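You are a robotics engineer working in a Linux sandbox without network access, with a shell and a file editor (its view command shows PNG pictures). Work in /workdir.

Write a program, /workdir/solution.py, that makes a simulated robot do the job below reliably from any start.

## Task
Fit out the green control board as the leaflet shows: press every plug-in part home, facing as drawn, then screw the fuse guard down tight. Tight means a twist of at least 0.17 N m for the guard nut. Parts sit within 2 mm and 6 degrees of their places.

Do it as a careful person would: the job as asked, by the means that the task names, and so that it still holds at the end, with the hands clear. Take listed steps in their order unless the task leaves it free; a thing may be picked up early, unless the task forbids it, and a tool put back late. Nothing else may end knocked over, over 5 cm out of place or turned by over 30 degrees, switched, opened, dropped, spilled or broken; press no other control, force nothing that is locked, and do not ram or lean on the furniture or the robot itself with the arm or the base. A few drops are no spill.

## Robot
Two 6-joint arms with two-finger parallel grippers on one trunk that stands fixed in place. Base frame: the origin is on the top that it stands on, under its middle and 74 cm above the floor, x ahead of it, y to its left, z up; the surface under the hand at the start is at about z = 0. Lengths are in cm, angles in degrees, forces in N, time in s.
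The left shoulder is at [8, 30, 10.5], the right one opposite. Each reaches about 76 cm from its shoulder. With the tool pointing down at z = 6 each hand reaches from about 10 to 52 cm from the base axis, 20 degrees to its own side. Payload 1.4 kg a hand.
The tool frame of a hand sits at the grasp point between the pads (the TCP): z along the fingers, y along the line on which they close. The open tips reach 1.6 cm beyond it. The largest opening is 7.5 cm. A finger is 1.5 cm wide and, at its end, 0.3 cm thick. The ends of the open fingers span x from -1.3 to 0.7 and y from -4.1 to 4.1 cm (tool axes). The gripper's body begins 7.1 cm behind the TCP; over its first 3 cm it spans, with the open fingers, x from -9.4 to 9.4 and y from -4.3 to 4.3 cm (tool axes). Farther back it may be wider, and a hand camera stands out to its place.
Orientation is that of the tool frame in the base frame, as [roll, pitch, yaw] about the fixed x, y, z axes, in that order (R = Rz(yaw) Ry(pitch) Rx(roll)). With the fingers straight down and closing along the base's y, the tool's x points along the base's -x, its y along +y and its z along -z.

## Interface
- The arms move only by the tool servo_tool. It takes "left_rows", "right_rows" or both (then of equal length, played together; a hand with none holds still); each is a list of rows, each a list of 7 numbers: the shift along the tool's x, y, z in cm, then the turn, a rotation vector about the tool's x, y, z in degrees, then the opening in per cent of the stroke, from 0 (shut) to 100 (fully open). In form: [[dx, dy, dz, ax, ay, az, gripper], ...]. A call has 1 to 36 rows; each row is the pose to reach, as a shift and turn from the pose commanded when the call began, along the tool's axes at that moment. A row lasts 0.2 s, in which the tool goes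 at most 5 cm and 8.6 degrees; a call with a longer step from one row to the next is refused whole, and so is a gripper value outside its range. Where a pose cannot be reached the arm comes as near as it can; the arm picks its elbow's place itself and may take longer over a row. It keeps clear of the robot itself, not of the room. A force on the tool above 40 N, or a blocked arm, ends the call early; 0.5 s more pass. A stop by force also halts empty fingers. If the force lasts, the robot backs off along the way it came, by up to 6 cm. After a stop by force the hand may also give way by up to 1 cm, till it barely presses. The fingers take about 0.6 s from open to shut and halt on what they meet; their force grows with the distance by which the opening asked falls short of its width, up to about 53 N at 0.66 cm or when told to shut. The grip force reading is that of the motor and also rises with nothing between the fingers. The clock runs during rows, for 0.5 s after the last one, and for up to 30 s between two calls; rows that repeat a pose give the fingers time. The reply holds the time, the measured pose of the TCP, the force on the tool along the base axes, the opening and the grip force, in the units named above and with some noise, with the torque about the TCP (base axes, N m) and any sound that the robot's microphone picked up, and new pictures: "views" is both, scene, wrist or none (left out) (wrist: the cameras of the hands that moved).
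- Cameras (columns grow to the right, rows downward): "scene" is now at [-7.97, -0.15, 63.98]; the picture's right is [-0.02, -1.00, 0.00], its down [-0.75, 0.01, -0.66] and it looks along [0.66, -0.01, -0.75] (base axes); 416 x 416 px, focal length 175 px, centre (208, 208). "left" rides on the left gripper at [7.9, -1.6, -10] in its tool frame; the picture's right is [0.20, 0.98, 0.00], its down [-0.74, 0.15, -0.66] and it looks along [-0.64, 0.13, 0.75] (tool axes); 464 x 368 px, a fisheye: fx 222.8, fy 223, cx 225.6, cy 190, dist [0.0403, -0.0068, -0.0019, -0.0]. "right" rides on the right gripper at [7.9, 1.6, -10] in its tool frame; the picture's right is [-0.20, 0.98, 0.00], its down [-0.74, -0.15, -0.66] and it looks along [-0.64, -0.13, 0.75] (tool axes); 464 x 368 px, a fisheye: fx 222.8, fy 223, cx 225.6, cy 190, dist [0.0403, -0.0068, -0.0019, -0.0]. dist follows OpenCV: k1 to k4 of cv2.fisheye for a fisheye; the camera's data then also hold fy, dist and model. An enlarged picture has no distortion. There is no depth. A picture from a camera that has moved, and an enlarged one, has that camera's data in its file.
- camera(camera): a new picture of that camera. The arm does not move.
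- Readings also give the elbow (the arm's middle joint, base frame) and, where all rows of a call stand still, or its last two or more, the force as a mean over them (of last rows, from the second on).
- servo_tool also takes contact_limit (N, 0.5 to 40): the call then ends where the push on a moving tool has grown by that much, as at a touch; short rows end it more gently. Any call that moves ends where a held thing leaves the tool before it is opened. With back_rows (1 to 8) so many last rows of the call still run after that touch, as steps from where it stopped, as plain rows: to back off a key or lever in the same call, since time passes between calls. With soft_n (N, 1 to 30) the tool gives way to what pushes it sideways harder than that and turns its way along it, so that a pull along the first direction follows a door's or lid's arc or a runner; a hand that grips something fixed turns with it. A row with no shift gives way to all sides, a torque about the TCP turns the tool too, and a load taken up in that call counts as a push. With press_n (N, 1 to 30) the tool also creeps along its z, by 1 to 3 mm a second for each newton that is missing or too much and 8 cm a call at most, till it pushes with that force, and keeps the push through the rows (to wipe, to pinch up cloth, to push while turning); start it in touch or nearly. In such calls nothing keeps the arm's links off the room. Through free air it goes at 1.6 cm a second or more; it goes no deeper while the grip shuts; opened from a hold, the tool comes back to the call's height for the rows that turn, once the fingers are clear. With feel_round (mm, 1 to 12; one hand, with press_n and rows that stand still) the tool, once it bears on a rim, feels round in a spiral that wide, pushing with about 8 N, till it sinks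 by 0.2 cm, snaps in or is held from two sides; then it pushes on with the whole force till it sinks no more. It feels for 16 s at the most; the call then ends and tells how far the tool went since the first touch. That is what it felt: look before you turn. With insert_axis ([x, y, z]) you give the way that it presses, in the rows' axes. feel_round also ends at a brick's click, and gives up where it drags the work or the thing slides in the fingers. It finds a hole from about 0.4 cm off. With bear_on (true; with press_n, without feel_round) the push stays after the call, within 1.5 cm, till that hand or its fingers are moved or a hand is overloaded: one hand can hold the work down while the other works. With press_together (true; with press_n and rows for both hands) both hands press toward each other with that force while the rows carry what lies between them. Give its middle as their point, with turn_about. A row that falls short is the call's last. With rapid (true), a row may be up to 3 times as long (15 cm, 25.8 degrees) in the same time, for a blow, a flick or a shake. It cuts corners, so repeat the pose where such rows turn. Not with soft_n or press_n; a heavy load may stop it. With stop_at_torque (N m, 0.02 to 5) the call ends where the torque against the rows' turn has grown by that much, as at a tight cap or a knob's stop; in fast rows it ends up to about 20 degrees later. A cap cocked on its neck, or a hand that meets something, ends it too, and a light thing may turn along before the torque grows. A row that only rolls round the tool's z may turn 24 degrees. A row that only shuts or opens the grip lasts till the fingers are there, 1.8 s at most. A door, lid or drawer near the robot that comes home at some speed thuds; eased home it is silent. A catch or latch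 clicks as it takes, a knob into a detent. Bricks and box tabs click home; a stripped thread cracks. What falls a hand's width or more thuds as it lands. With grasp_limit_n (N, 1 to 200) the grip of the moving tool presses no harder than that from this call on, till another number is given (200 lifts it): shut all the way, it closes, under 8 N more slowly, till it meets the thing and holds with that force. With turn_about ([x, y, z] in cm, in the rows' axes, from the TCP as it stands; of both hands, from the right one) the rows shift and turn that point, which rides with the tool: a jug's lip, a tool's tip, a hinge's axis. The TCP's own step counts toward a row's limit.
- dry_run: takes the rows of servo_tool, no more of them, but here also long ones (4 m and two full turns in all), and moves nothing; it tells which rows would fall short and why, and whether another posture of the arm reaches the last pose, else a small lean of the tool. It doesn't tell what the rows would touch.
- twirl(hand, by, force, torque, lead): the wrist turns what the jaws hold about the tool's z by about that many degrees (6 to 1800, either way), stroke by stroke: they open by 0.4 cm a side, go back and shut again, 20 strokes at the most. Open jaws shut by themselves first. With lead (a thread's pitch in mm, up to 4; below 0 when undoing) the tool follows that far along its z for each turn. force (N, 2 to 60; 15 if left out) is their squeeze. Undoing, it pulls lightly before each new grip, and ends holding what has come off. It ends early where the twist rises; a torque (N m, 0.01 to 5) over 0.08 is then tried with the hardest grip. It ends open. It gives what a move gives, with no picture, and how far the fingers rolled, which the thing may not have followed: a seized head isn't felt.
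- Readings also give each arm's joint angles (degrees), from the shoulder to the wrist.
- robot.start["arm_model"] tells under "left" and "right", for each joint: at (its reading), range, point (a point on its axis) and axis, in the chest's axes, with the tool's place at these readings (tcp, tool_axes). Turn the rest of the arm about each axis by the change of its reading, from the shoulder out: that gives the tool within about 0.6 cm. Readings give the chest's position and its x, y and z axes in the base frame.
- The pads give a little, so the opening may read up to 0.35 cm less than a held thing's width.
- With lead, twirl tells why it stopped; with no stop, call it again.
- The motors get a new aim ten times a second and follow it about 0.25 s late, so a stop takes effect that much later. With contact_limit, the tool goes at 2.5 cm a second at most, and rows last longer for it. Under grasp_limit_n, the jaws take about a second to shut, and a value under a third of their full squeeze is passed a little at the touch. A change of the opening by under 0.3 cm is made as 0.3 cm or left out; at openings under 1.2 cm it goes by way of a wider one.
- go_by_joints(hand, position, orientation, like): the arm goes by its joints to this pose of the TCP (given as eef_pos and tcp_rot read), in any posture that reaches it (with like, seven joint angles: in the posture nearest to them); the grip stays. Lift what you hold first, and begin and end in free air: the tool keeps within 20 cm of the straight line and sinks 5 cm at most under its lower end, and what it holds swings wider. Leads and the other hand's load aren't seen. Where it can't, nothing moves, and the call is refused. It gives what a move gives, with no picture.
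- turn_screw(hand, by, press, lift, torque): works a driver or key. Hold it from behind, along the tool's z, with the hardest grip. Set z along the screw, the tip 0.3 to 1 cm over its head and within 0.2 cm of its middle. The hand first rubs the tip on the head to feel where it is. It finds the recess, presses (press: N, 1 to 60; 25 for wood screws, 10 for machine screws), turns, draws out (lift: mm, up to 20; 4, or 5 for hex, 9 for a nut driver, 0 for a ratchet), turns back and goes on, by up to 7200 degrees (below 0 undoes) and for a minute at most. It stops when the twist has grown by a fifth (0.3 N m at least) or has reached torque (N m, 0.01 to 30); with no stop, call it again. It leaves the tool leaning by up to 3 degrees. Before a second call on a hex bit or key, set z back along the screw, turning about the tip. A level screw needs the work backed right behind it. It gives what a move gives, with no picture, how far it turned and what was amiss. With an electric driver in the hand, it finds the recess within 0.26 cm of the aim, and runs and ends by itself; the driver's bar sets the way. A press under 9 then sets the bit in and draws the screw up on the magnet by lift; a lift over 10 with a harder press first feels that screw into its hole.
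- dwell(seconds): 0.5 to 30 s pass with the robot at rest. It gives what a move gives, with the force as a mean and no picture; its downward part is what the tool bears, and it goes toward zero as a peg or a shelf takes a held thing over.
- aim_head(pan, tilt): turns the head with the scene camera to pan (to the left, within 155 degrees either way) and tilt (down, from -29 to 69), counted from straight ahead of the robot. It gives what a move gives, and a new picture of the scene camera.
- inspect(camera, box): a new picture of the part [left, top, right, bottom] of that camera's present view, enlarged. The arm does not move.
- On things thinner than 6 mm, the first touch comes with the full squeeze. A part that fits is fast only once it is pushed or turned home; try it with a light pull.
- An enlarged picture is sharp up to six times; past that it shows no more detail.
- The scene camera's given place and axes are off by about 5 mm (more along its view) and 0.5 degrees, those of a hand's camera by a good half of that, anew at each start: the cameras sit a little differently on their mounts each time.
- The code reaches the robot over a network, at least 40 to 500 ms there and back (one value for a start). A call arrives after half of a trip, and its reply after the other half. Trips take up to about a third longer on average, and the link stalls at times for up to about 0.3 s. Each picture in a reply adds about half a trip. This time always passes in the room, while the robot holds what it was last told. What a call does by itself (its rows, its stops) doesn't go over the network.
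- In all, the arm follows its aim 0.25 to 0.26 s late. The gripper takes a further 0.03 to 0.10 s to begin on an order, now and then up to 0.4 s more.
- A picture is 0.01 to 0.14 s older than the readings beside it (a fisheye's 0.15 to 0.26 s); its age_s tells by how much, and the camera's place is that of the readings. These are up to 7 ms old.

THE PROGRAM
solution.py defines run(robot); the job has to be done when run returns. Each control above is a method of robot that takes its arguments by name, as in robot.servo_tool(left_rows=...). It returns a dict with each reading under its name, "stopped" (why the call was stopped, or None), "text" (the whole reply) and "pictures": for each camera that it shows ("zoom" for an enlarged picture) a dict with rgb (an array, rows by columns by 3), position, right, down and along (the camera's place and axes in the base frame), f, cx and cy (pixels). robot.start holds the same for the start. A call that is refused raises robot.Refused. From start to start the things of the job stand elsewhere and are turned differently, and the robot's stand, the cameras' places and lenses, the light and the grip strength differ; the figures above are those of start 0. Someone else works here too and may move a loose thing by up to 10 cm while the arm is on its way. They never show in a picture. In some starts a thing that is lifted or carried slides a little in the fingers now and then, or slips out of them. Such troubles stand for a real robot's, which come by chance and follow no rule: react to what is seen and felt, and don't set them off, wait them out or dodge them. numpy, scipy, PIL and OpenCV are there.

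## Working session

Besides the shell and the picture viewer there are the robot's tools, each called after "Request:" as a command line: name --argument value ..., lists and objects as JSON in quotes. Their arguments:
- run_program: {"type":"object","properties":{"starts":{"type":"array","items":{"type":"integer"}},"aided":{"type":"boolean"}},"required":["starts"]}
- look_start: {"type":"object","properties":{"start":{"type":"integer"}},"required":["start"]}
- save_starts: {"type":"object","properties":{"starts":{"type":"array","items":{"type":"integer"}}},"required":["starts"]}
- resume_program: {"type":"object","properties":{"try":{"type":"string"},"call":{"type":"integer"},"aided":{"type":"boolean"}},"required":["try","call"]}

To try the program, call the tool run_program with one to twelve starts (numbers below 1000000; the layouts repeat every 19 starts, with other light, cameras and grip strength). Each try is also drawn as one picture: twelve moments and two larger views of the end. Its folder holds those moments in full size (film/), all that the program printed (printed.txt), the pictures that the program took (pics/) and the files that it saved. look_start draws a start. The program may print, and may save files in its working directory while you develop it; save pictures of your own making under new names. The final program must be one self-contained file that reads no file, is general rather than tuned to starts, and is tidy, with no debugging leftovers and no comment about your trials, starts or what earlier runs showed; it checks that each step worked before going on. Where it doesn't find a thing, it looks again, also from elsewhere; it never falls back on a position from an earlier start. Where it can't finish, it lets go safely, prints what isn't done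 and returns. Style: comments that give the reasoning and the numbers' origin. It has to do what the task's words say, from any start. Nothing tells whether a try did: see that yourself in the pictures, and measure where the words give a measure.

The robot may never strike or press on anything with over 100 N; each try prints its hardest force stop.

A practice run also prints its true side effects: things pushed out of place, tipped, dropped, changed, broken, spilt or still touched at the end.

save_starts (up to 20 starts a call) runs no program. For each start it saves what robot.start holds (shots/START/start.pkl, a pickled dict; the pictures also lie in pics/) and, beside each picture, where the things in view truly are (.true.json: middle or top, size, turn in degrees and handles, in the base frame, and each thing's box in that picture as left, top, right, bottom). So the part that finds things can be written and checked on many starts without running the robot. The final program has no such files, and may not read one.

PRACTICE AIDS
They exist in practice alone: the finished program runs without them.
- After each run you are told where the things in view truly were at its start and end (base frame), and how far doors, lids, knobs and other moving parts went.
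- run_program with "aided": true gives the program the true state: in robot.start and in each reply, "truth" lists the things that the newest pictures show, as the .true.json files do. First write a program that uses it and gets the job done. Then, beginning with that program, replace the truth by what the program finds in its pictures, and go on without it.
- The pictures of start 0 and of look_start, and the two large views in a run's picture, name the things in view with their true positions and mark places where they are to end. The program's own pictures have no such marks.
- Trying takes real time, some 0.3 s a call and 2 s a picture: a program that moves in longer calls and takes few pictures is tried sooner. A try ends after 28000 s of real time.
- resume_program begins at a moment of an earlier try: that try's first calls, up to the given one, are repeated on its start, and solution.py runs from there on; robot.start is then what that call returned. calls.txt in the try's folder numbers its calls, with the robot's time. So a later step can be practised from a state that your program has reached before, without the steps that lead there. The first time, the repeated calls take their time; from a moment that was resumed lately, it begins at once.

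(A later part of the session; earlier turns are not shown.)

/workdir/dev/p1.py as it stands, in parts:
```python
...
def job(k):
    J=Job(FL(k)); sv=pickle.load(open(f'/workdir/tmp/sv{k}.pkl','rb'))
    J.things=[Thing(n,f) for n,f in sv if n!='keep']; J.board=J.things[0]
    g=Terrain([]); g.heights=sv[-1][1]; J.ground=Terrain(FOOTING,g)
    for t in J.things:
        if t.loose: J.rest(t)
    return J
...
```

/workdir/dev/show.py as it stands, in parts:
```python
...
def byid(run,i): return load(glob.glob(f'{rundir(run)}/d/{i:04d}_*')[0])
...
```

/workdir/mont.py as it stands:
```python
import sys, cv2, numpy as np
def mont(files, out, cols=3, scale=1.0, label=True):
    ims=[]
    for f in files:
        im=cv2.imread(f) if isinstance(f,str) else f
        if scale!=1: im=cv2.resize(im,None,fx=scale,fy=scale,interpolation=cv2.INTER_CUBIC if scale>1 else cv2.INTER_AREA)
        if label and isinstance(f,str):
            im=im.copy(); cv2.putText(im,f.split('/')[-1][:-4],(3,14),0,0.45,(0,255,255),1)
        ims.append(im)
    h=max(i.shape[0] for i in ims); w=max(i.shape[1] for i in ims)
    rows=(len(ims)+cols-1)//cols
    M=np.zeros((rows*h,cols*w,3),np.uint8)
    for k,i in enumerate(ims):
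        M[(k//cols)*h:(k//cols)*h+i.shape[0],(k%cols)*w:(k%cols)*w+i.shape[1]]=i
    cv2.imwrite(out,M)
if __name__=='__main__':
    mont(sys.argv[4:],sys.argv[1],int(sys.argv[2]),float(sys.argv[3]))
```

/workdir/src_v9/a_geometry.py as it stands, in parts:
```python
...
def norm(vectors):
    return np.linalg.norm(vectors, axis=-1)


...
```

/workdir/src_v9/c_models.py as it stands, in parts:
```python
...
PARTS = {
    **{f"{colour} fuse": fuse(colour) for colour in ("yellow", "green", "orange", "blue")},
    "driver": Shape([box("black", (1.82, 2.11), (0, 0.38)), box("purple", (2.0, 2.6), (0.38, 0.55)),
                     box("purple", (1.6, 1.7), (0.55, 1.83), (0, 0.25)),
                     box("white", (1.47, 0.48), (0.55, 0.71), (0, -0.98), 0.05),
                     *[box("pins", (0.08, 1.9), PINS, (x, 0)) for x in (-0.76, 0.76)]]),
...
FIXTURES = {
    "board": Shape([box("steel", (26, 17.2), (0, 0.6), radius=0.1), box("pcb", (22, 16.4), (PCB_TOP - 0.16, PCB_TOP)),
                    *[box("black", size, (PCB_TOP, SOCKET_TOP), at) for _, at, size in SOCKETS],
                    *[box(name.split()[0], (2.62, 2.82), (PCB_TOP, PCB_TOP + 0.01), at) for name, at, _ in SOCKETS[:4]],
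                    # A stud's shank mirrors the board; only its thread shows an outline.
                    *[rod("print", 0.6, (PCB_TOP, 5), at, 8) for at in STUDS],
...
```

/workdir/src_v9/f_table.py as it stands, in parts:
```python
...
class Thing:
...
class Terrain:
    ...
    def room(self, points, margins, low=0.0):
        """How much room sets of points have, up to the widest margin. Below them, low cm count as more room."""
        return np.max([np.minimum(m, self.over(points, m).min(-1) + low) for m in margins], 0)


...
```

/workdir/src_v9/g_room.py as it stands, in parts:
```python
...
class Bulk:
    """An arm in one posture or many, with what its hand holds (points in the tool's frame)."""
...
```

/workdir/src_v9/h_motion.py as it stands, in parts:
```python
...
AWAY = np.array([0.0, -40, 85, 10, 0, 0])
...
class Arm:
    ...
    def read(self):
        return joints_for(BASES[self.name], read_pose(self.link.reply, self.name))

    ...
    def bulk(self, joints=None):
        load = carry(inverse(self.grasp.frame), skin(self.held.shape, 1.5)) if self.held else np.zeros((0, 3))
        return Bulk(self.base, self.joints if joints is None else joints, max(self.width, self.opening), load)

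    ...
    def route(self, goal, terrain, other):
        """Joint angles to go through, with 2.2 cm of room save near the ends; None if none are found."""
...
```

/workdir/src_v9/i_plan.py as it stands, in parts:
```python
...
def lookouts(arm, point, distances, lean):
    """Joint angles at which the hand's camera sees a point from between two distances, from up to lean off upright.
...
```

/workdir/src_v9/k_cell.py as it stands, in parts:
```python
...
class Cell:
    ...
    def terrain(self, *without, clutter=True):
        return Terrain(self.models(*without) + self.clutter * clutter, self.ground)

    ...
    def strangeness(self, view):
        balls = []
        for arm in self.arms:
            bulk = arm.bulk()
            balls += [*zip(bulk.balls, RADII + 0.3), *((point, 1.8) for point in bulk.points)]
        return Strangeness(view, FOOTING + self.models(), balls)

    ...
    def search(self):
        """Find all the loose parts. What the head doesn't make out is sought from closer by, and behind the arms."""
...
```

View /workdir/tmp/a.png

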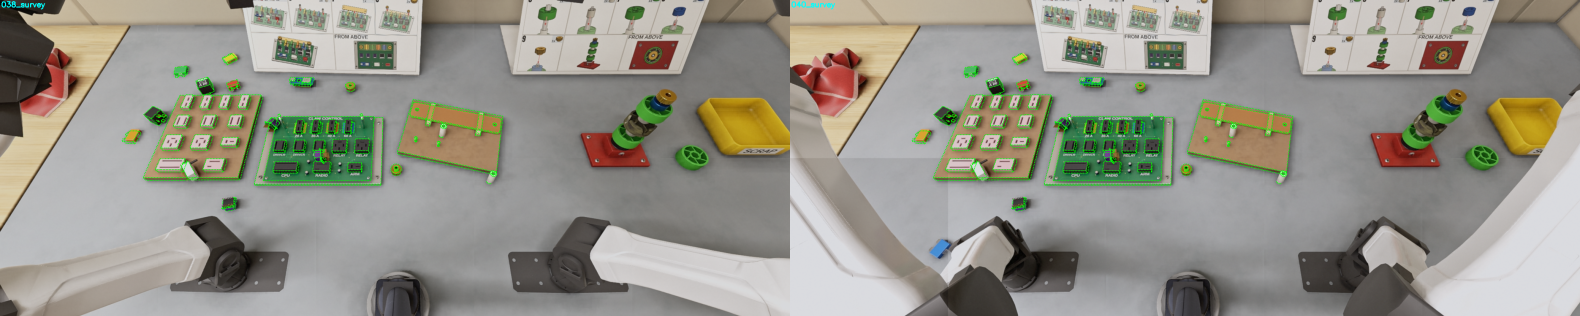

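```bash
cd /workdir; grep -a -v 'candidate.* -[0-9.]*$' runs/027_start124/log.txt | awk '$1>=578 && $1<=616' | cut -c1-140 | head -30;  grep -a -v 'candidate.* -[0-9.]*$' runs/027_start124/log.txt | awk '$1>=292 && $1<=324' | cut -c1-140 | head -30; cat dev/hooks.py | head -80; sed -n '/^def recognise/,$p' src/d_vision.py | head -60
```

```text
 578 c320   #96 survey
 578 c320 survey guard [ 39.  -12.    2.3] relay [40.2 56.1  1.4] relay [47.7 46.3  2.9] nut [26.5  1.1  0.8] nut [49.4 12.4  0.8] processor
 578 c320 go left 1 [ 40. -40.  85.  10.   0.   0.]
 589 c321 go right 1 [-40. -40.  85.  10.   0.   0.]
 592 c332   #98 survey
 592 c332 survey guard [ 39.  -12.    2.3] relay [40.2 56.1  1.4] relay [47.7 46.3  2.9] nut [26.5  1.1  0.8] nut [49.4 12.4  0.8] processor
 592 c332 go left 1 [ 27.39 -37.63 125.59  81.94 -26.8  -52.76]
 604 c334 candidate blue fuse [27.89 15.72  4.5 ] 0.60 0.61
 604 c334   #99 survey
 604 c334 survey guard [ 39.  -12.    2.3] relay [40.2 56.1  1.4] relay [47.7 46.3  2.9] nut [26.5  1.1  0.8] nut [49.4 12.4  0.8] processor
 604 c334 go left 1 [  2.   -15.06 113.53  77.27 -27.83 -71.81]
 608 c336 go left 1 [-35.69  -3.32  89.35  93.87  10.49 -95.17]
 610 c338   #100 examine blue fuse sup 0.16 merit -3.11
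 610 c338 go left 1 [-19.22  -1.3   90.78  84.02  13.85 -85.46]
 614 c340 candidate blue fuse [29.19 17.41  4.5 ] 0.51 0.58
 614 c340 candidate blue fuse [29.89 16.06  2.3 ] 0.45 0.21
 614 c340   #101 survey
 614 c340 survey guard [ 39.  -12.    2.3] relay [40.2 56.1  1.4] relay [47.7 46.3  2.9] nut [26.5  1.1  0.8] nut [49.4 12.4  0.8] processor
 614 c340 go left 1 [-39.74  -9.25  98.5   80.88   3.25 -67.71]
 296 c166   #54 survey
 296 c166 survey guard [ 39.  -12.    2.3] relay [40.2 56.1  1.4] relay [48.8 47.2  1.8] nut [26.5  1.1  0.8] nut [49.4 12.4  0.8] processor
 296 c166 go right 1 [  0. -40.  85.  10.   0.   0.]
 301 c167 go left 1 [-69.17  47.84  29.92  87.28 -14.65 -80.89]
 305 c169   #55 survey
 305 c169 survey guard [ 39.  -12.    2.3] relay [40.2 56.1  1.4] relay [48.8 47.2  1.8] nut [26.5  1.1  0.8] nut [49.4 12.4  0.8] processor
 305 c169 go left 1 [-64.19  50.17  40.85  54.89 -35.37 -97.69]
 308 c171   #56 survey
 308 c171 survey guard [ 39.  -12.    2.3] relay [40.2 56.1  1.4] relay [48.8 47.2  1.8] nut [26.5  1.1  0.8] nut [49.4 12.4  0.8] processor
 308 c171 go left 1 [  0. -40.  85.  10.   0.   0.]
 315 c173 go right 3 [-76.33 -18.6  106.82  93.01 -13.79  61.14]
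 324 c178   #57 survey
 324 c178 survey guard [ 39.  -12.    2.3] relay [40.2 56.1  1.4] relay [48.8 47.2  1.8] nut [26.5  1.1  0.8] nut [49.4 12.4  0.8] processor
 324 c178 STEP yellow fuse 0
 324 c178 plan yellow fuse left inf 0.3 right inf inf
 324 c178 plan yellow fuse left inf 0.3 right inf inf
 324 c178 TROUBLE there is no room to pick up the yellow fuse
 324 c178 STEP yellow fuse 1
 324 c178 go right 2 [  0. -40.  85.  10.   0.   0.]


# ---- development hooks (not in the final program) ----
import os as _os, pickle as _pickle, time as _time, threading as _threading, faulthandler as _fh, traceback as _tb
_S = dict(n=0, link=None, log=None, t0=_time.time())
def _fmt(x):
    if isinstance(x, (float, np.floating)): return '%.2f' % x
    if isinstance(x, np.ndarray): return np.array2string(x, precision=2, suppress_small=True, max_line_width=300)
    if isinstance(x, list): return str([(a, int(b)) for a, b in x])
    return str(x)
def trace(*a):
    if _S['log'] is None: _S['log'] = open('log.txt', 'a')
    c = _S['link'].reply['clock'] if _S['link'] else 0
    _S['log'].write('%4.0f c%d ' % (c, _S.get('calls', 0)) + ' '.join(map(_fmt, a)) + '\n'); _S['log'].flush()
def _slim(v):
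    p = dict(v.picture); p['rgb'] = cv2.imencode('.png', p['rgb'], [cv2.IMWRITE_PNG_COMPRESSION, 1])[1]
    return dict(p=p, camera=v.camera, grey=getattr(v, 'grey', None), mat=v.mat)
def _name(shape):
    return next((n for n, s in {**PARTS, **FIXTURES}.items() if s is shape), None) or ('lump' if shape is LUMP else ('fingers', 2 * (np.abs(shape.corners[:, 1]).min() - .03)) if len(shape.solids) == 12 else 'footing')
def trace_keep(tag, data):
    _S['n'] += 1; _os.makedirs('d', exist_ok=True); _pickle.dump(data, open('d/%04d_%s.pkl' % (_S['n'], tag.replace(' ', '_')), 'wb')); return _S['n']
def trace_off(tag, arm, place):
    off = inverse(place) @ arm.load; trace(tag, arm.load[:3, 3] - place[:3, 3], spin_of(arm.load @ inverse(place)), 'F', arm.force)
def _rec(kind, d):
    with open('rec.pkl', 'ab') as f: _pickle.dump((kind, d), f)
def trace_play(arm, n):
    _rec('play', dict(hand=arm.name, aim=arm.aim, read=arm.read, n=n))
def trace_run(ap, tool, run_in, force, miss, short):
    arm = ap.arm; trace('run', arm.name, '%.1f' % run_in, 'aside', norm(miss - short * ap.ahead), 'short', short, 'ang', gap(arm.tool, tool)[1])
    _rec('run', dict(hand=arm.name, aim=arm.aim, read=arm.read, way=ap.way, gain=ap.gain, run_in=run_in, force=force, goal=arm.joints_for(tool), joints=arm.joints, held=arm.held and arm.held.name))
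def trace_fit(tag, fit, guess=None):
    n = trace_keep(tag, dict(guess=guess, views=[_slim(v) for v in fit.views], name=_name(fit.shape), frame=fit.frame, frames=fit.frames, others=[(_name(s), f) for s, f in fit.others], support=fit.support))
    trace('  #%d' % n, tag, 'sup', fit.support, *(['merit', fit.merit] if 'merit' in vars(fit) else []))
def trace_view(tag, view, models):
    n = trace_keep(tag, dict(views=[_slim(view)], models=[(_name(s), f) for s, f in models])); trace('  #%d' % n, tag)
_vi = View.__init__
def _view(self, picture, camera, grey, mat='mat'):
    _vi(self, picture, camera, grey, mat); self.grey = grey if np.ndim(grey) == 1 else np.median(grey.reshape(-1, 3)[::97], 0)
View.__init__ = _view
_call = Link.call
def _logged(self, name, **k):
    _S['link'] = self; _S['calls'] = _S.get('calls', 0) + 1
    r = _call(self, name, **k)
    if r.get('stopped'): trace('STOPPED', r['stopped'], r['text'][-300:])
    for key in r:
        if key not in _KNOWN and not key.endswith(_ENDS) and 'joints allow' not in key and 'times; it' not in key and 'stops so far' not in key: trace('KEY', key, str(r[key])[:200])
    return r
_KNOWN = ('stopped', 'text', 'clock', 'chest position', 'chest axes', 'head pan, tilt', 'pictures', 'truth')
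_ENDS = ('_eef_pos', '_tcp_rot', '_wrist_force', '_moment', '_gripper_width', '_finger_force', '_joint angles', '_elbow', '_mean force')
Link.call = _logged
def _watchdog(seconds):
    def bite():
        _time.sleep(seconds); _fh.dump_traceback(file=open('watchdog.txt', 'w')); _os._exit(3)
    _threading.Thread(target=bite, daemon=True).start()
_run = run
def run(robot):
    _watchdog(WATCHDOG)
    try: _run(robot)
    except Exception:
        trace(_tb.format_exc()); print(_tb.format_exc()[-500:])
    trace('END real', _time.time() - _S['t0'], 'cpu', _time.process_time())
_look=Arm.look
def _lk(self,point,half):
    v=_look(self,point,half); v.picture=dict(v.picture,hand=self.name,aim=self.aim.copy(),read=self.read,given=self.given_mount,width=self.width,force=self.force,tool=self.tool); return v
Arm.look=_lk
def trace_trouble(t):
    trace('TROUBLE', t if isinstance(t, Trouble) else ''.join(_tb.format_exception(t))[-900:])
def recognise(views, shape, place, span, others, seeds=(), count=8, slack=1e-4, depth=1.5, terrain=None):
    """The best fit of a shape whose middle lies within span of a place, however it is turned.

    A gallery tells nothing of distance, so a thing that lies on a terrain is tried there.
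    """
    guesses = list(seeds)
    for view in views:
        frames = gallery(shape).guesses(view, place, span, others, count)
        if terrain:
            frames = [grounded(shape, frame, view.eye, terrain) for frame in frames] + frames[:2 * len(views) - 2]
        guesses += frames
    fits = [Fit(views, shape, guess, others, 0.3 if len(views) == 1 else 0.5, (1.5, 1.5, depth, 20, 20, 20),
                swing(Z, place - views[0].eye), slack=slack, spacing=max(0.15 * views[0].scale(place), 2.5))
            for guess in guesses]
    return max(fits, key=lambda fit: fit.merit)


def find_flat(view, shape, stuffs, others, around=(35, 0), span=(40, 80), yaws=range(0, 360, 5)):
    """The pose of a big thing that lies flat, by laying its top view over that of the table."""
    cell, cells = 0.4, int(2 * shape.reach / 0.4) + 8
    height = shape.solids[0].corners[:, 2].max()
    spots = grid(cells, cell).reshape(-1, 2)
    face = shape.cast(200 * Z, unit(np.c_[spots, np.full(len(spots), height - 200)]))[1].reshape(cells, cells)
    # Round the thing its main stuff has to end, or any large patch of that colour would do.
    rim = (cv2.dilate((face >= 0).astype(np.uint8), np.ones((9, 9))) > 0) & (face < 0)
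    tops = [((shape.stuff[face] == STUFF_INDEX[group[0]]) & (face >= 0)).astype(np.float32) for group in stuffs]
    tops[0] -= rim
    axes = [np.arange(a - s - cells * cell / 2, a + s + cells * cell / 2, cell) for a, s in zip(around, span)]
    points = np.stack(np.meshgrid(*axes, [height]), -1)[:, :, 0]
    pixels = view.project(points)
    shown = view.inside(pixels) & (view.cast(pixels.reshape(-1, 2), others)[1] < 0).reshape(pixels.shape[:2])
    tints = tint(sample(view.rgb, pixels))
    maps = [np.float32(shown * (np.exp(np.max([likeness(tints, STUFF_INDEX[s]) for s in group], 0)) - 0.4))
            for group in stuffs]
    best = -np.inf, None
    for yaw in yaws:
        spots = grid(cells, 1) @ spin(yaw * Z)[:2, :2] + (cells - 1) / 2
        scores = sum(cv2.matchTemplate(seen, sample(top, spots), cv2.TM_CCORR) for seen, top in zip(maps, tops))
        if scores.max() > best[0]:
            row, column = np.unravel_index(scores.argmax(), scores.shape)
            best = scores.max(), pose(spin(yaw * Z), (*points[row, column, :2] + (cells - 1) * cell / 2, 0))
    return best[1]
```

```bash
cd /workdir/dev; cat > /tmp/t1.py <<'E'
from p1 import *
J=job(10); terrain=J.terrain()
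for p in ((9.8,46.6,.5),(7,45,1),(7,-45,1),(16,24,1),(17,37,1),(14,18,1),(5,-5,1),(3,50,1),(58,55,.5)):
    p=np.array(p,float); out=[]
    for arm in J.arms:
        for dist,lean in (((19,28),50),((22,30),50),((17,34),60)):
            j,s=lookouts(arm,p,dist,lean)
            if not len(j): out.append('0'); continue
            j=j[:1500]
            b=Bulk(arm.base,j,7.5); r=b.room(terrain); low=b.points[...,2].min(1)>6.5
            out.append('%d/%d/%d'%(len(s),((r>2)&low).sum(),((r>1.1)&low).sum()))
        out.append('|')
    print(p,*out)
E
PYTHONPATH=.:$PYTHONPATH python /tmp/t1.py
```

```text
[ 9.8 46.6  0.5] 963/176/242 473/78/124 971/88/127 | 20/0/0 32/0/0 97/1/1 |
[ 7. 45.  1.] 705/72/116 209/17/30 759/52/71 | 39/0/0 41/0/0 117/0/0 |
[  7. -45.   1.] 33/0/0 36/0/0 114/0/0 | 617/73/110 186/13/24 721/32/57 |
[16. 24.  1.] 453/6/12 43/0/0 673/4/9 | 622/134/169 613/226/274 1011/238/276 |
[17. 37.  1.] 638/16/41 125/0/6 747/9/18 | 158/8/9 174/19/24 367/53/64 |
[14. 18.  1.] 682/46/81 203/8/12 801/23/44 | 962/240/279 883/294/331 1324/292/324 |
[ 5. -5.  1.] 1177/81/110 1010/124/165 1372/150/188 | 1275/170/248 942/205/286 1244/140/196 |
[ 3. 50.  1.] 974/356/412 531/185/236 945/183/224 | 5/0/0 9/0/0 46/0/0 |
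[58.  55.   0.5] 438/120/142 454/209/226 815/298/313 | 0 0 0 |
```

```bash
cd /workdir/dev; cat > /tmp/t1.py <<'E'
from p1 import *
import eng,time
J=job(10); terrain=J.terrain()
class A(Arm):
    joints=property(lambda s:s._j); width=property(lambda s:3.0)
for a in J.arms: a.__class__=A; a._j=AWAY.copy(); a.opening=3.0
for p in ((9.8,46.6,.5),(7,45,1),(7,-45,1),(17,37,1),(5,-5,1)):
    p=np.array(p,float); out=[]
    arm=min(J.arms,key=lambda a:norm(a.base[:3,3]-p))
    j,s=lookouts(arm,p,(19,30),50)
    b=Bulk(arm.base,j,3.0); r=b.room(terrain); low=b.points[...,2].min(1)>6.5
    j=j[(r>2)&low]
    for q in j[:8]:
        t=time.time(); w=arm.route(q,terrain,arm.other.bulk()); out.append('%s %.1fs'%(w and len(w),time.time()-t))
    print(p,len(j),*out,sep=' | '); print(j[:3].round())
E
PYTHONPATH=.:$PYTHONPATH python /tmp/t1.py
```

```text
[ 9.8 46.6  0.5] | 195 | 1 0.0s | 2 0.0s | 1 0.0s | 1 0.0s | 1 0.0s | 2 0.1s | 1 0.0s | 1 0.0s
[[ 37. -22. 118.  92.  13.  97.]
 [ 47.  11.  97.  94.  22. -11.]
 [ 73.  -6. 101.  94.  -6.  67.]]
[ 7. 45.  1.] | 83 | 1 0.0s | 1 0.0s | 1 0.0s | 1 0.0s | 1 0.0s | 1 0.0s | 1 0.0s | 2 0.0s
[[ 77. -11. 107.  93.  -6.  72.]
 [ 78. -16. 108.  94.  15. -71.]
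 [ 86. -20. 111.  90.  -8.  53.]]
[  7. -45.   1.] | 78 | 2 0.0s | 2 0.1s | 2 0.0s | 2 0.2s | 2 0.0s | 2 0.0s | 2 0.1s | 2 0.1s
[[-103.  -16.  110.   95.   -2.   90.]
 [ -91.  -30.  120.   87.  -10.   79.]
 [-111.   -8.  108.   93.    3.   60.]]
[17. 37.  1.] | 36 | 2 0.0s | 1 0.0s | 2 0.0s | 1 0.0s | 2 0.0s | 1 0.0s | 1 0.0s | 2 0.0s
[[ 62.  -5. 110.  92.  -5. -45.]
 [ 53. -13. 112.  92.   1. -59.]
 [-15.   7. 107.  96.  17.  28.]]
[ 5. -5.  1.] | 255 | 1 0.0s | 1 0.0s | 1 0.0s | 1 0.0s | 1 0.0s | 2 0.0s | 1 0.0s | 2 0.0s
[[  79.  -49.  116.   86.   13. -103.]
 [  71.  -45.  119.   82.   21.  -85.]
 [  31.   -5.  113.   95.   38.   99.]]
```

```bash
cd /workdir/dev; grep -a -n 'blue fuse \[ *[0-9]\.' ../runs/027_start124/log.txt | grep -a candidate | head -5 | cut -c1-120; grep -a -n 'examine blue' ../runs/027_start124/log.txt | cut -c1-100; sed -n 1,40p show.py
```

```text
608: 610 c338   #100 examine blue fuse sup 0.16 merit -3.11
676: 684 c377   #114 examine blue fuse sup 0.81 merit 5.56
"""python show.py RUN_DIR ids|pattern...  -> tmp/a.png"""
from eng import *
def shape_of(n): return fingers(round(n[1],2)) if isinstance(n,tuple) else LUMP if n=='lump' else {**PARTS,**FIXTURES}.get(n)
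def load(f):
    d=pickle.load(open(f,'rb')); V=[]
    for v in d['views']:
        p=dict(v['p']); p['rgb']=cv2.imdecode(p['rgb'],1); V.append(View(p,v['camera'],v['grey'],list(STUFFS)[v['mat']]))
    d['views']=V
    for k in('others','models'):
        if k in d: d[k]=[(shape_of(n),fr) for n,fr in d[k] if shape_of(n)]
    if 'name' in d: d['shape']=shape_of(d['name'])
    return d
def pics(f,raw=False):
    d=load(f); out=[]
    for i,v in enumerate(d['views']):
        if raw: im=draw(v,None,None)
        elif 'shape' in d: im=draw(v,d['shape'],d['frames'][i],d['others'])
        else:
            im=draw(v,None,None)
            for s,fr in d['models']:
                o=Outline(v,s,fr,[m for m in d['models'] if m[1] is not fr] if len(d['models'])<5 else (),4)
                for u in v.project(carry(fr,o.points)): cv2.circle(im,tuple(u.astype(int)),1,(255,0,255) if s is LUMP else (0,255,0),-1)
        cv2.putText(im,os.path.basename(f)[1:-4][:26],(3,18),0,.65,(255,255,0),2); out.append(im)
    return out
def rundir(r): return sorted(glob.glob(f'/workdir/runs/*{r}'))[-1]
def byid(run,i): return load(glob.glob(f'{rundir(run)}/d/{i:04d}_*')[0])
if __name__=='__main__':
    A=sys.argv[2:]; raw='raw' in A; sc=[float(a[1:]) for a in A if a[0]=='x']; A=[a for a in A if a!='raw' and a[0]!='x']; F=[]
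    for a in A:
        D=rundir(sys.argv[1])
        if '-' in a: F+=[f for i in range(int(a.split('-')[0]),int(a.split('-')[1])+1) for f in glob.glob(f'{D}/d/{i:04d}_*')]
        else: F+=sorted(glob.glob(f'{D}/d/{int(a):04d}_*' if a.isdigit() else f'{D}/d/*_{a}*'))
    ims=[im for f in F if 'tiles' not in f for im in pics(f,raw)]
    s=sc[0] if sc else .8 if ims[0].shape[1]>1000 else .6 if len(ims)>6 else 1
    mont(ims,'/workdir/tmp/a.png',max(1,min(len(ims),int(1750/s/ims[0].shape[1]))),s)
```

```bash
cd /workdir/dev; cat > /tmp/t2.py <<'E'
from show import *
from p1 import job
J=job(10)
class A(Arm):
    joints=property(lambda s:s._j); width=property(lambda s:7.0)
for a in J.arms: a.__class__=A; a._j=AWAY.copy(); a.opening=7.0
d=byid('027_start124',27); v=d['views'][0]
J.things=[Thing([n for n,s in {**PARTS,**FIXTURES}.items() if s is sh][0],f) for sh,f in d['models']]
S=J.strangeness(v)
im=cv2.resize(v.picture['rgb'],S.strange.shape[::-1]).copy()
im[S.by_robot>0]=im[S.by_robot>0]//2+np.uint8([0,0,100]); im[S.strange>0]=im[S.strange>0]//2+np.uint8([120,0,0]); im[S.big>0]=im[S.big>0]//2+np.uint8([0,120,0])
k=np.uint8(S.keep_out.heights[::-1,::-1][::3,::3]/12); k=np.dstack([k]*3)
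pad=np.zeros((k.shape[0],im.shape[1],3),np.uint8); pad[:,:k.shape[1]]=k
cv2.imwrite('/workdir/tmp/a.png',np.vstack([im,pad])[...,::-1])
E
PYTHONPATH=.:$PYTHONPATH python /tmp/t2.py; sed -n '660,677p' ../runs/027_start124/log.txt | cut -c1-110
```

```text
 656 c362 survey guard [ 39.  -12.    2.3] relay [40.2 56.1  1.4] relay [47.7 46.3  2.9] nut [26.5  1.1  0.8] 
 656 c362 go right 2 [ -7.15  -3.81 106.91  58.96  25.39  49.5 ]
 661 c365   #111 survey
 661 c365 survey guard [ 39.  -12.    2.3] relay [40.2 56.1  1.4] relay [47.7 46.3  2.9] nut [26.5  1.1  0.8] 
 661 c365 go right 2 [59.33 37.93 58.87 67.76 32.17 89.53]
 666 c368 candidate blue fuse [19.36 32.45  1.9 ] 0.32 0.02
 666 c368   #112 survey
 666 c368 survey guard [ 39.  -12.    2.3] relay [40.2 56.1  1.4] relay [47.7 46.3  2.9] nut [26.5  1.1  0.8] 
 666 c368 go right 2 [ 61.32  49.56  43.07  55.67  38.69 100.4 ]
 671 c371 candidate blue fuse [10.66 45.6   0.9 ] 0.64 0.73
 671 c371 candidate blue fuse [10.8  45.69  0.9 ] 0.67 0.80
 671 c371   #113 survey
 671 c371 survey guard [ 39.  -12.    2.3] relay [40.2 56.1  1.4] relay [47.7 46.3  2.9] nut [26.5  1.1  0.8] 
 671 c371 go right 1 [  0. -40.  85.  10.   0.   0.]
 677 c373 go left 1 [ 39.98 -17.9  112.63  92.09  11.6   54.51]
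 681 c375 go left 1 [ 89.82 -20.38 110.08  95.68 -19.33  90.95]
 684 c377   #114 examine blue fuse sup 0.81 merit 5.56
 684 c377 facings blue fuse 5.56 narrow 0.80 5.56 wide 0.80 5.55
```

View /workdir/tmp/a.png

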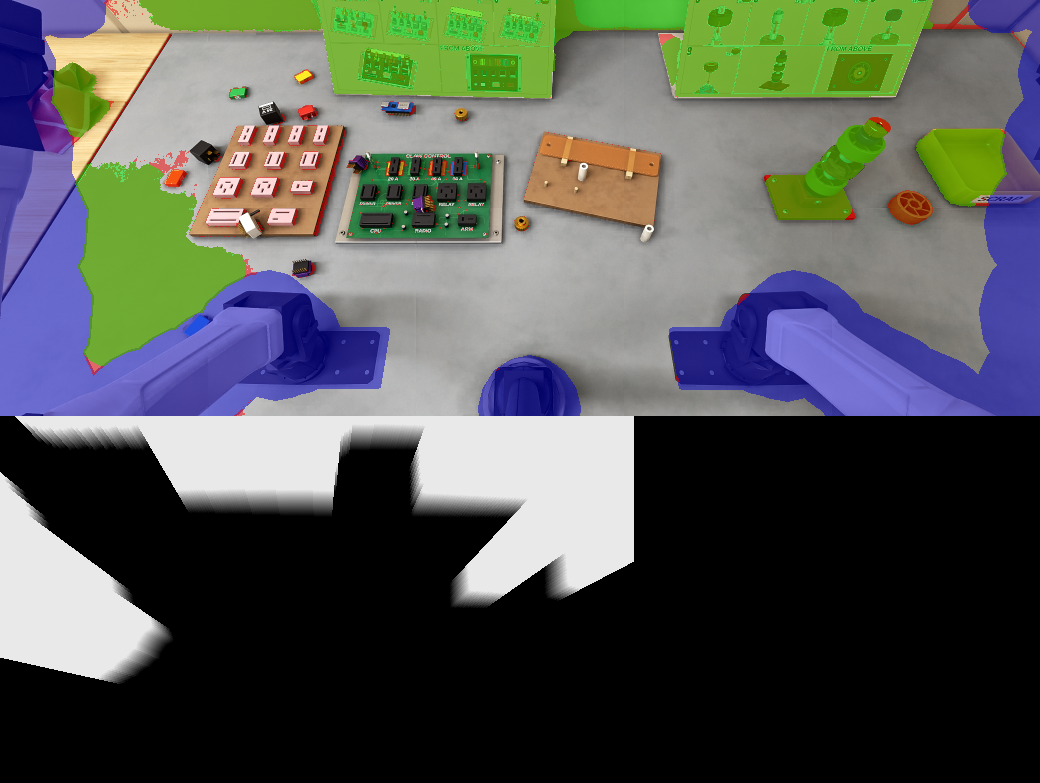

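```bash
cd /workdir/dev; sed -i "s|^J.things=|T=pickle.load(open('/workdir/runs/027_start124/d/0025_tiles.pkl','rb')); cam=v.camera; v=panorama(T,5,np.eye(4)); v.camera=cam\nJ.things=|" /tmp/t2.py; PYTHONPATH=.:$PYTHONPATH python /tmp/t2.py
```

```text
(no output)
```

View /workdir/tmp/a.png

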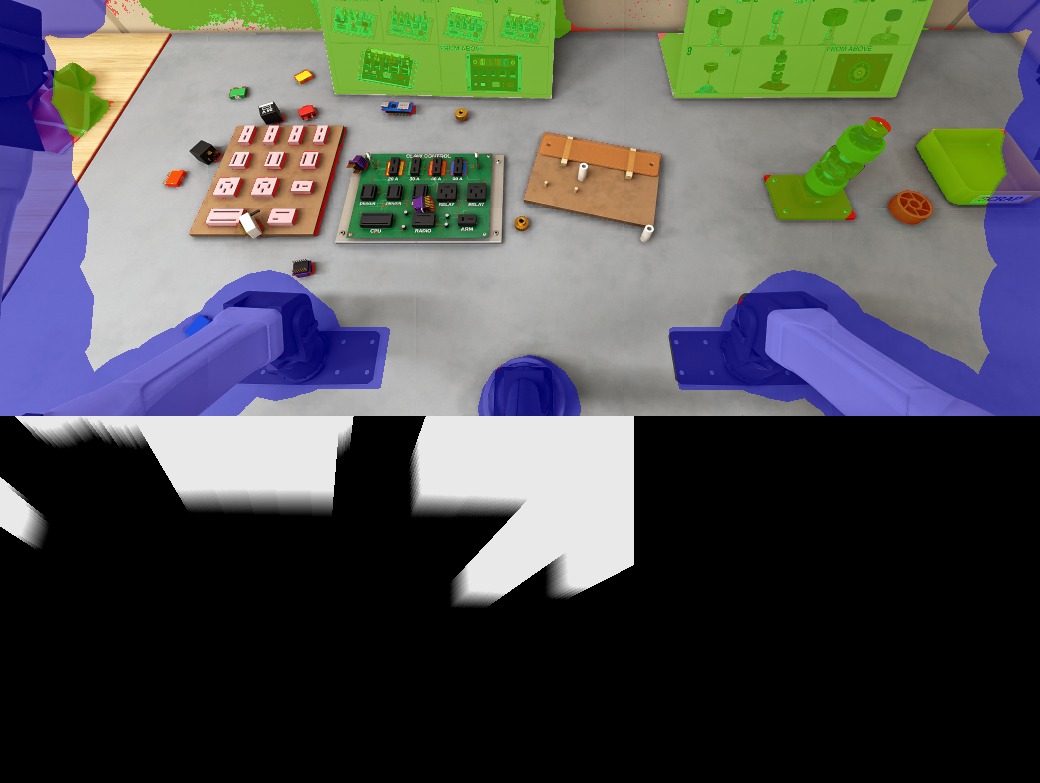

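```bash
cd /workdir; python - <<'E'
import re,glob,numpy as np
rows=[]
for f in sorted(glob.glob('runs/02[3-7]*/log.txt')):
    L=open(f,errors='ignore').read().split('\n')
    for i,l in enumerate(L):
        if ' arrived ' in l:
            m=re.search(r'run (\w+) ([\d.]+) aside ([\d.]+) short (-?[\d.]+)',L[i-1])
            if not m: continue
            v=re.findall(r'-?\d+\.\d*',l.split('arrived')[1]); v=list(map(float,v))
            nxt=L[i+1][10:60]+' / '+(L[i+2][10:50] if 'TROUBLE' in L[i+2] else '')
            rows.append((float(m[3]),float(m[4]),np.hypot(v[0],v[1]),v[2],v[-1],f[5:17],L[i][:4],nxt))
a=np.array([r[:4] for r in rows]); print(len(a),np.percentile(a[:,0],[50,80,90,95]),np.percentile(a[:,1],[5,50,90,95]))
for r in rows:
    if r[0]>0.18 or r[1]>0.45 or 'TROUBLE' in r[-1]: print('%.2f %.2f -> %.2f %.2f F%.0f'%r[:5],*r[5:])
E
```

```text
163 [0.11  0.21  0.278 0.37 ] [-0.08  0.06  0.25  0.32]
0.46 0.28 -> 0.53 -0.10 F-1 024_start103  169 TROUBLE the fingers don't get round the yellow fus / 
0.19 0.32 -> 0.15 0.04 F1 024_start103  190 shut 3.33 2.90 / TROUBLE the fingers missed the yellow fu
0.23 0.22 -> 0.03 0.14 F1 024_start103  460 shut 2.81 2.90 / 
0.43 0.35 -> 0.27 0.02 F5 024_start108  192 shut 0.00 0.90 / TROUBLE the fingers missed the yellow fu
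0.37 0.18 -> 0.30 -0.04 F3 024_start108  224 shut 0.81 0.90 / 
0.65 0.41 -> 0.64 -0.21 F2 024_start109  172 TROUBLE the fingers don't get round the yellow fus / 
0.25 0.48 -> 0.24 -0.12 F4 024_start109  193 shut 0.78 0.90 / 
0.21 0.09 -> 0.14 -0.06 F1 024_start111  160 shut 0.81 0.90 / 
0.23 -0.03 -> 0.08 -0.01 F-0 024_start111  191 STOPPED stopped in row 1 (right hand): the force o / 
0.19 -0.03 -> 0.05 0.08 F-0 026_start103  134 hut 1.97 2.11 / 
0.22 0.07 -> 0.07 0.13 F1 026_start103  156 shut 2.84 2.90 / 
0.28 0.24 -> 0.10 0.16 F0 026_start103  330 shut 2.81 2.90 / 
0.30 0.13 -> 0.02 0.07 F2 026_start103  419 shut 1.97 2.11 / 
0.19 0.05 -> 0.09 0.00 F0 026_start103  441 shut 2.82 2.90 / 
1.11 0.63 -> 0.78 -0.55 F-3 026_start103  733 TROUBLE the fingers don't get round the driver / 
0.20 -0.00 -> 0.09 0.03 F2 026_start103  962 shut 1.29 1.40 / 
0.25 -0.08 -> 0.36 0.07 F-2 026_start103  990 shut 1.85 1.40 / TROUBLE the fingers missed the arming pl
0.17 0.23 -> 0.19 -0.06 F0 026_start108  166 shut 0.00 2.11 / TROUBLE the fingers missed the yellow fu
0.15 0.36 -> 0.25 0.03 F1 026_start108  212 shut 0.00 2.11 / TROUBLE the fingers missed the yellow fu
2.92 0.03 -> 1.79 0.47 F4 026_start108  263 TROUBLE the fingers don't get round the yellow fus / 
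0.28 0.27 -> 0.13 0.10 F0 026_start109  282 shut 0.79 0.90 / 
0.19 0.05 -> 0.12 0.03 F1 026_start109  619 shut 1.59 1.70 / 
0.29 0.08 -> 0.06 0.10 F2 026_start109 1007 shut 2.70 2.80 / 
0.80 0.11 -> 0.18 0.14 F0 026_start109 1246 shut 4.29 4.35 / 
0.19 0.10 -> 0.02 0.03 F1 026_start109 1398 shut 1.18 1.30 / 
0.22 -0.04 -> 0.14 0.07 F0 026_start109 1523 shut 2.18 2.25 / 
0.21 0.03 -> 0.22 0.02 F-1 026_start111  384 shut 0.79 0.90 / 
0.21 0.14 -> 0.03 0.05 F-0 027_start125  200 shut 2.81 2.90 / 
0.21 0.10 -> 0.07 0.03 F-0 027_start125  278 shut 2.81 2.90 / 
0.21 0.14 -> 0.06 0.04 F1 027_start125  383 shut 2.79 2.90 / 
0.25 0.34 -> 0.14 0.21 F0 027_start125  862 shut 2.49 2.60 / 
0.18 0.04 -> 0.39 0.09 F-0 027_start125  885 TROUBLE the fingers don't get round the driver / 
0.51 0.23 -> 0.48 0.07 F0 027_start125 1275 TROUBLE the fingers don't get round the arming plu / 
0.37 0.26 -> 0.10 -0.02 F1 027_start125 1380 shut 3.29 3.40 / 
0.34 0.27 -> 0.03 0.14 F2 027_start125 1613 shut 1.18 1.30 / 
0.38 0.28 -> 0.11 0.16 F1 027_start125 1786 shut 2.17 2.25 / 
0.29 -0.20 -> 0.13 -0.02 F1 027_start127  310 shut 0.79 0.90 / 
0.20 -0.08 -> 0.10 -0.01 F1 027_start127  576 shut 1.89 2.00 / 
0.19 0.11 -> 0.15 0.08 F1 027_start127  687 shut 1.49 1.60 / 
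0.26 0.06 -> 0.12 -0.00 F-0 027_start127  783 shut 2.71 2.80 / 
0.27 0.08 -> 0.23 0.14 F0 027_start127  849 shut 2.70 2.80 / 
0.27 0.18 -> 0.09 0.12 F0 027_start127 1004 shut 1.30 1.40 / 
0.25 -0.12 -> 0.14 0.05 F0 027_start127 1098 shut 2.10 2.20 / 
0.27 0.46 -> 0.22 0.11 F1 027_start127 1219 shut 2.09 2.20 / 
0.27 0.12 -> 0.12 0.04 F1 027_start127 1574 shut 1.20 1.31 / 
0.24 0.10 -> 0.05 -0.11 F-1 027_start127 1938 shut 2.18 2.25 / 
0.28 0.15 -> 0.14 0.05 F1 027_start127 1986 shut 2.19 2.25 / 
0.21 -0.01 -> 0.61 -0.05 F2 027_start130  254 TROUBLE the fingers don't get round the yellow fus / 
0.19 0.14 -> 0.11 0.07 F1 027_start130  630 shut 0.79 0.90 / 
0.07 0.12 -> 0.08 -0.12 F6 027_start130  777 shut 0.00 2.90 / TROUBLE the fingers missed the blue fuse
0.08 0.13 -> 0.08 -0.13 F6 027_start130  843 shut 0.00 2.90 / TROUBLE the fingers missed the blue fuse
```

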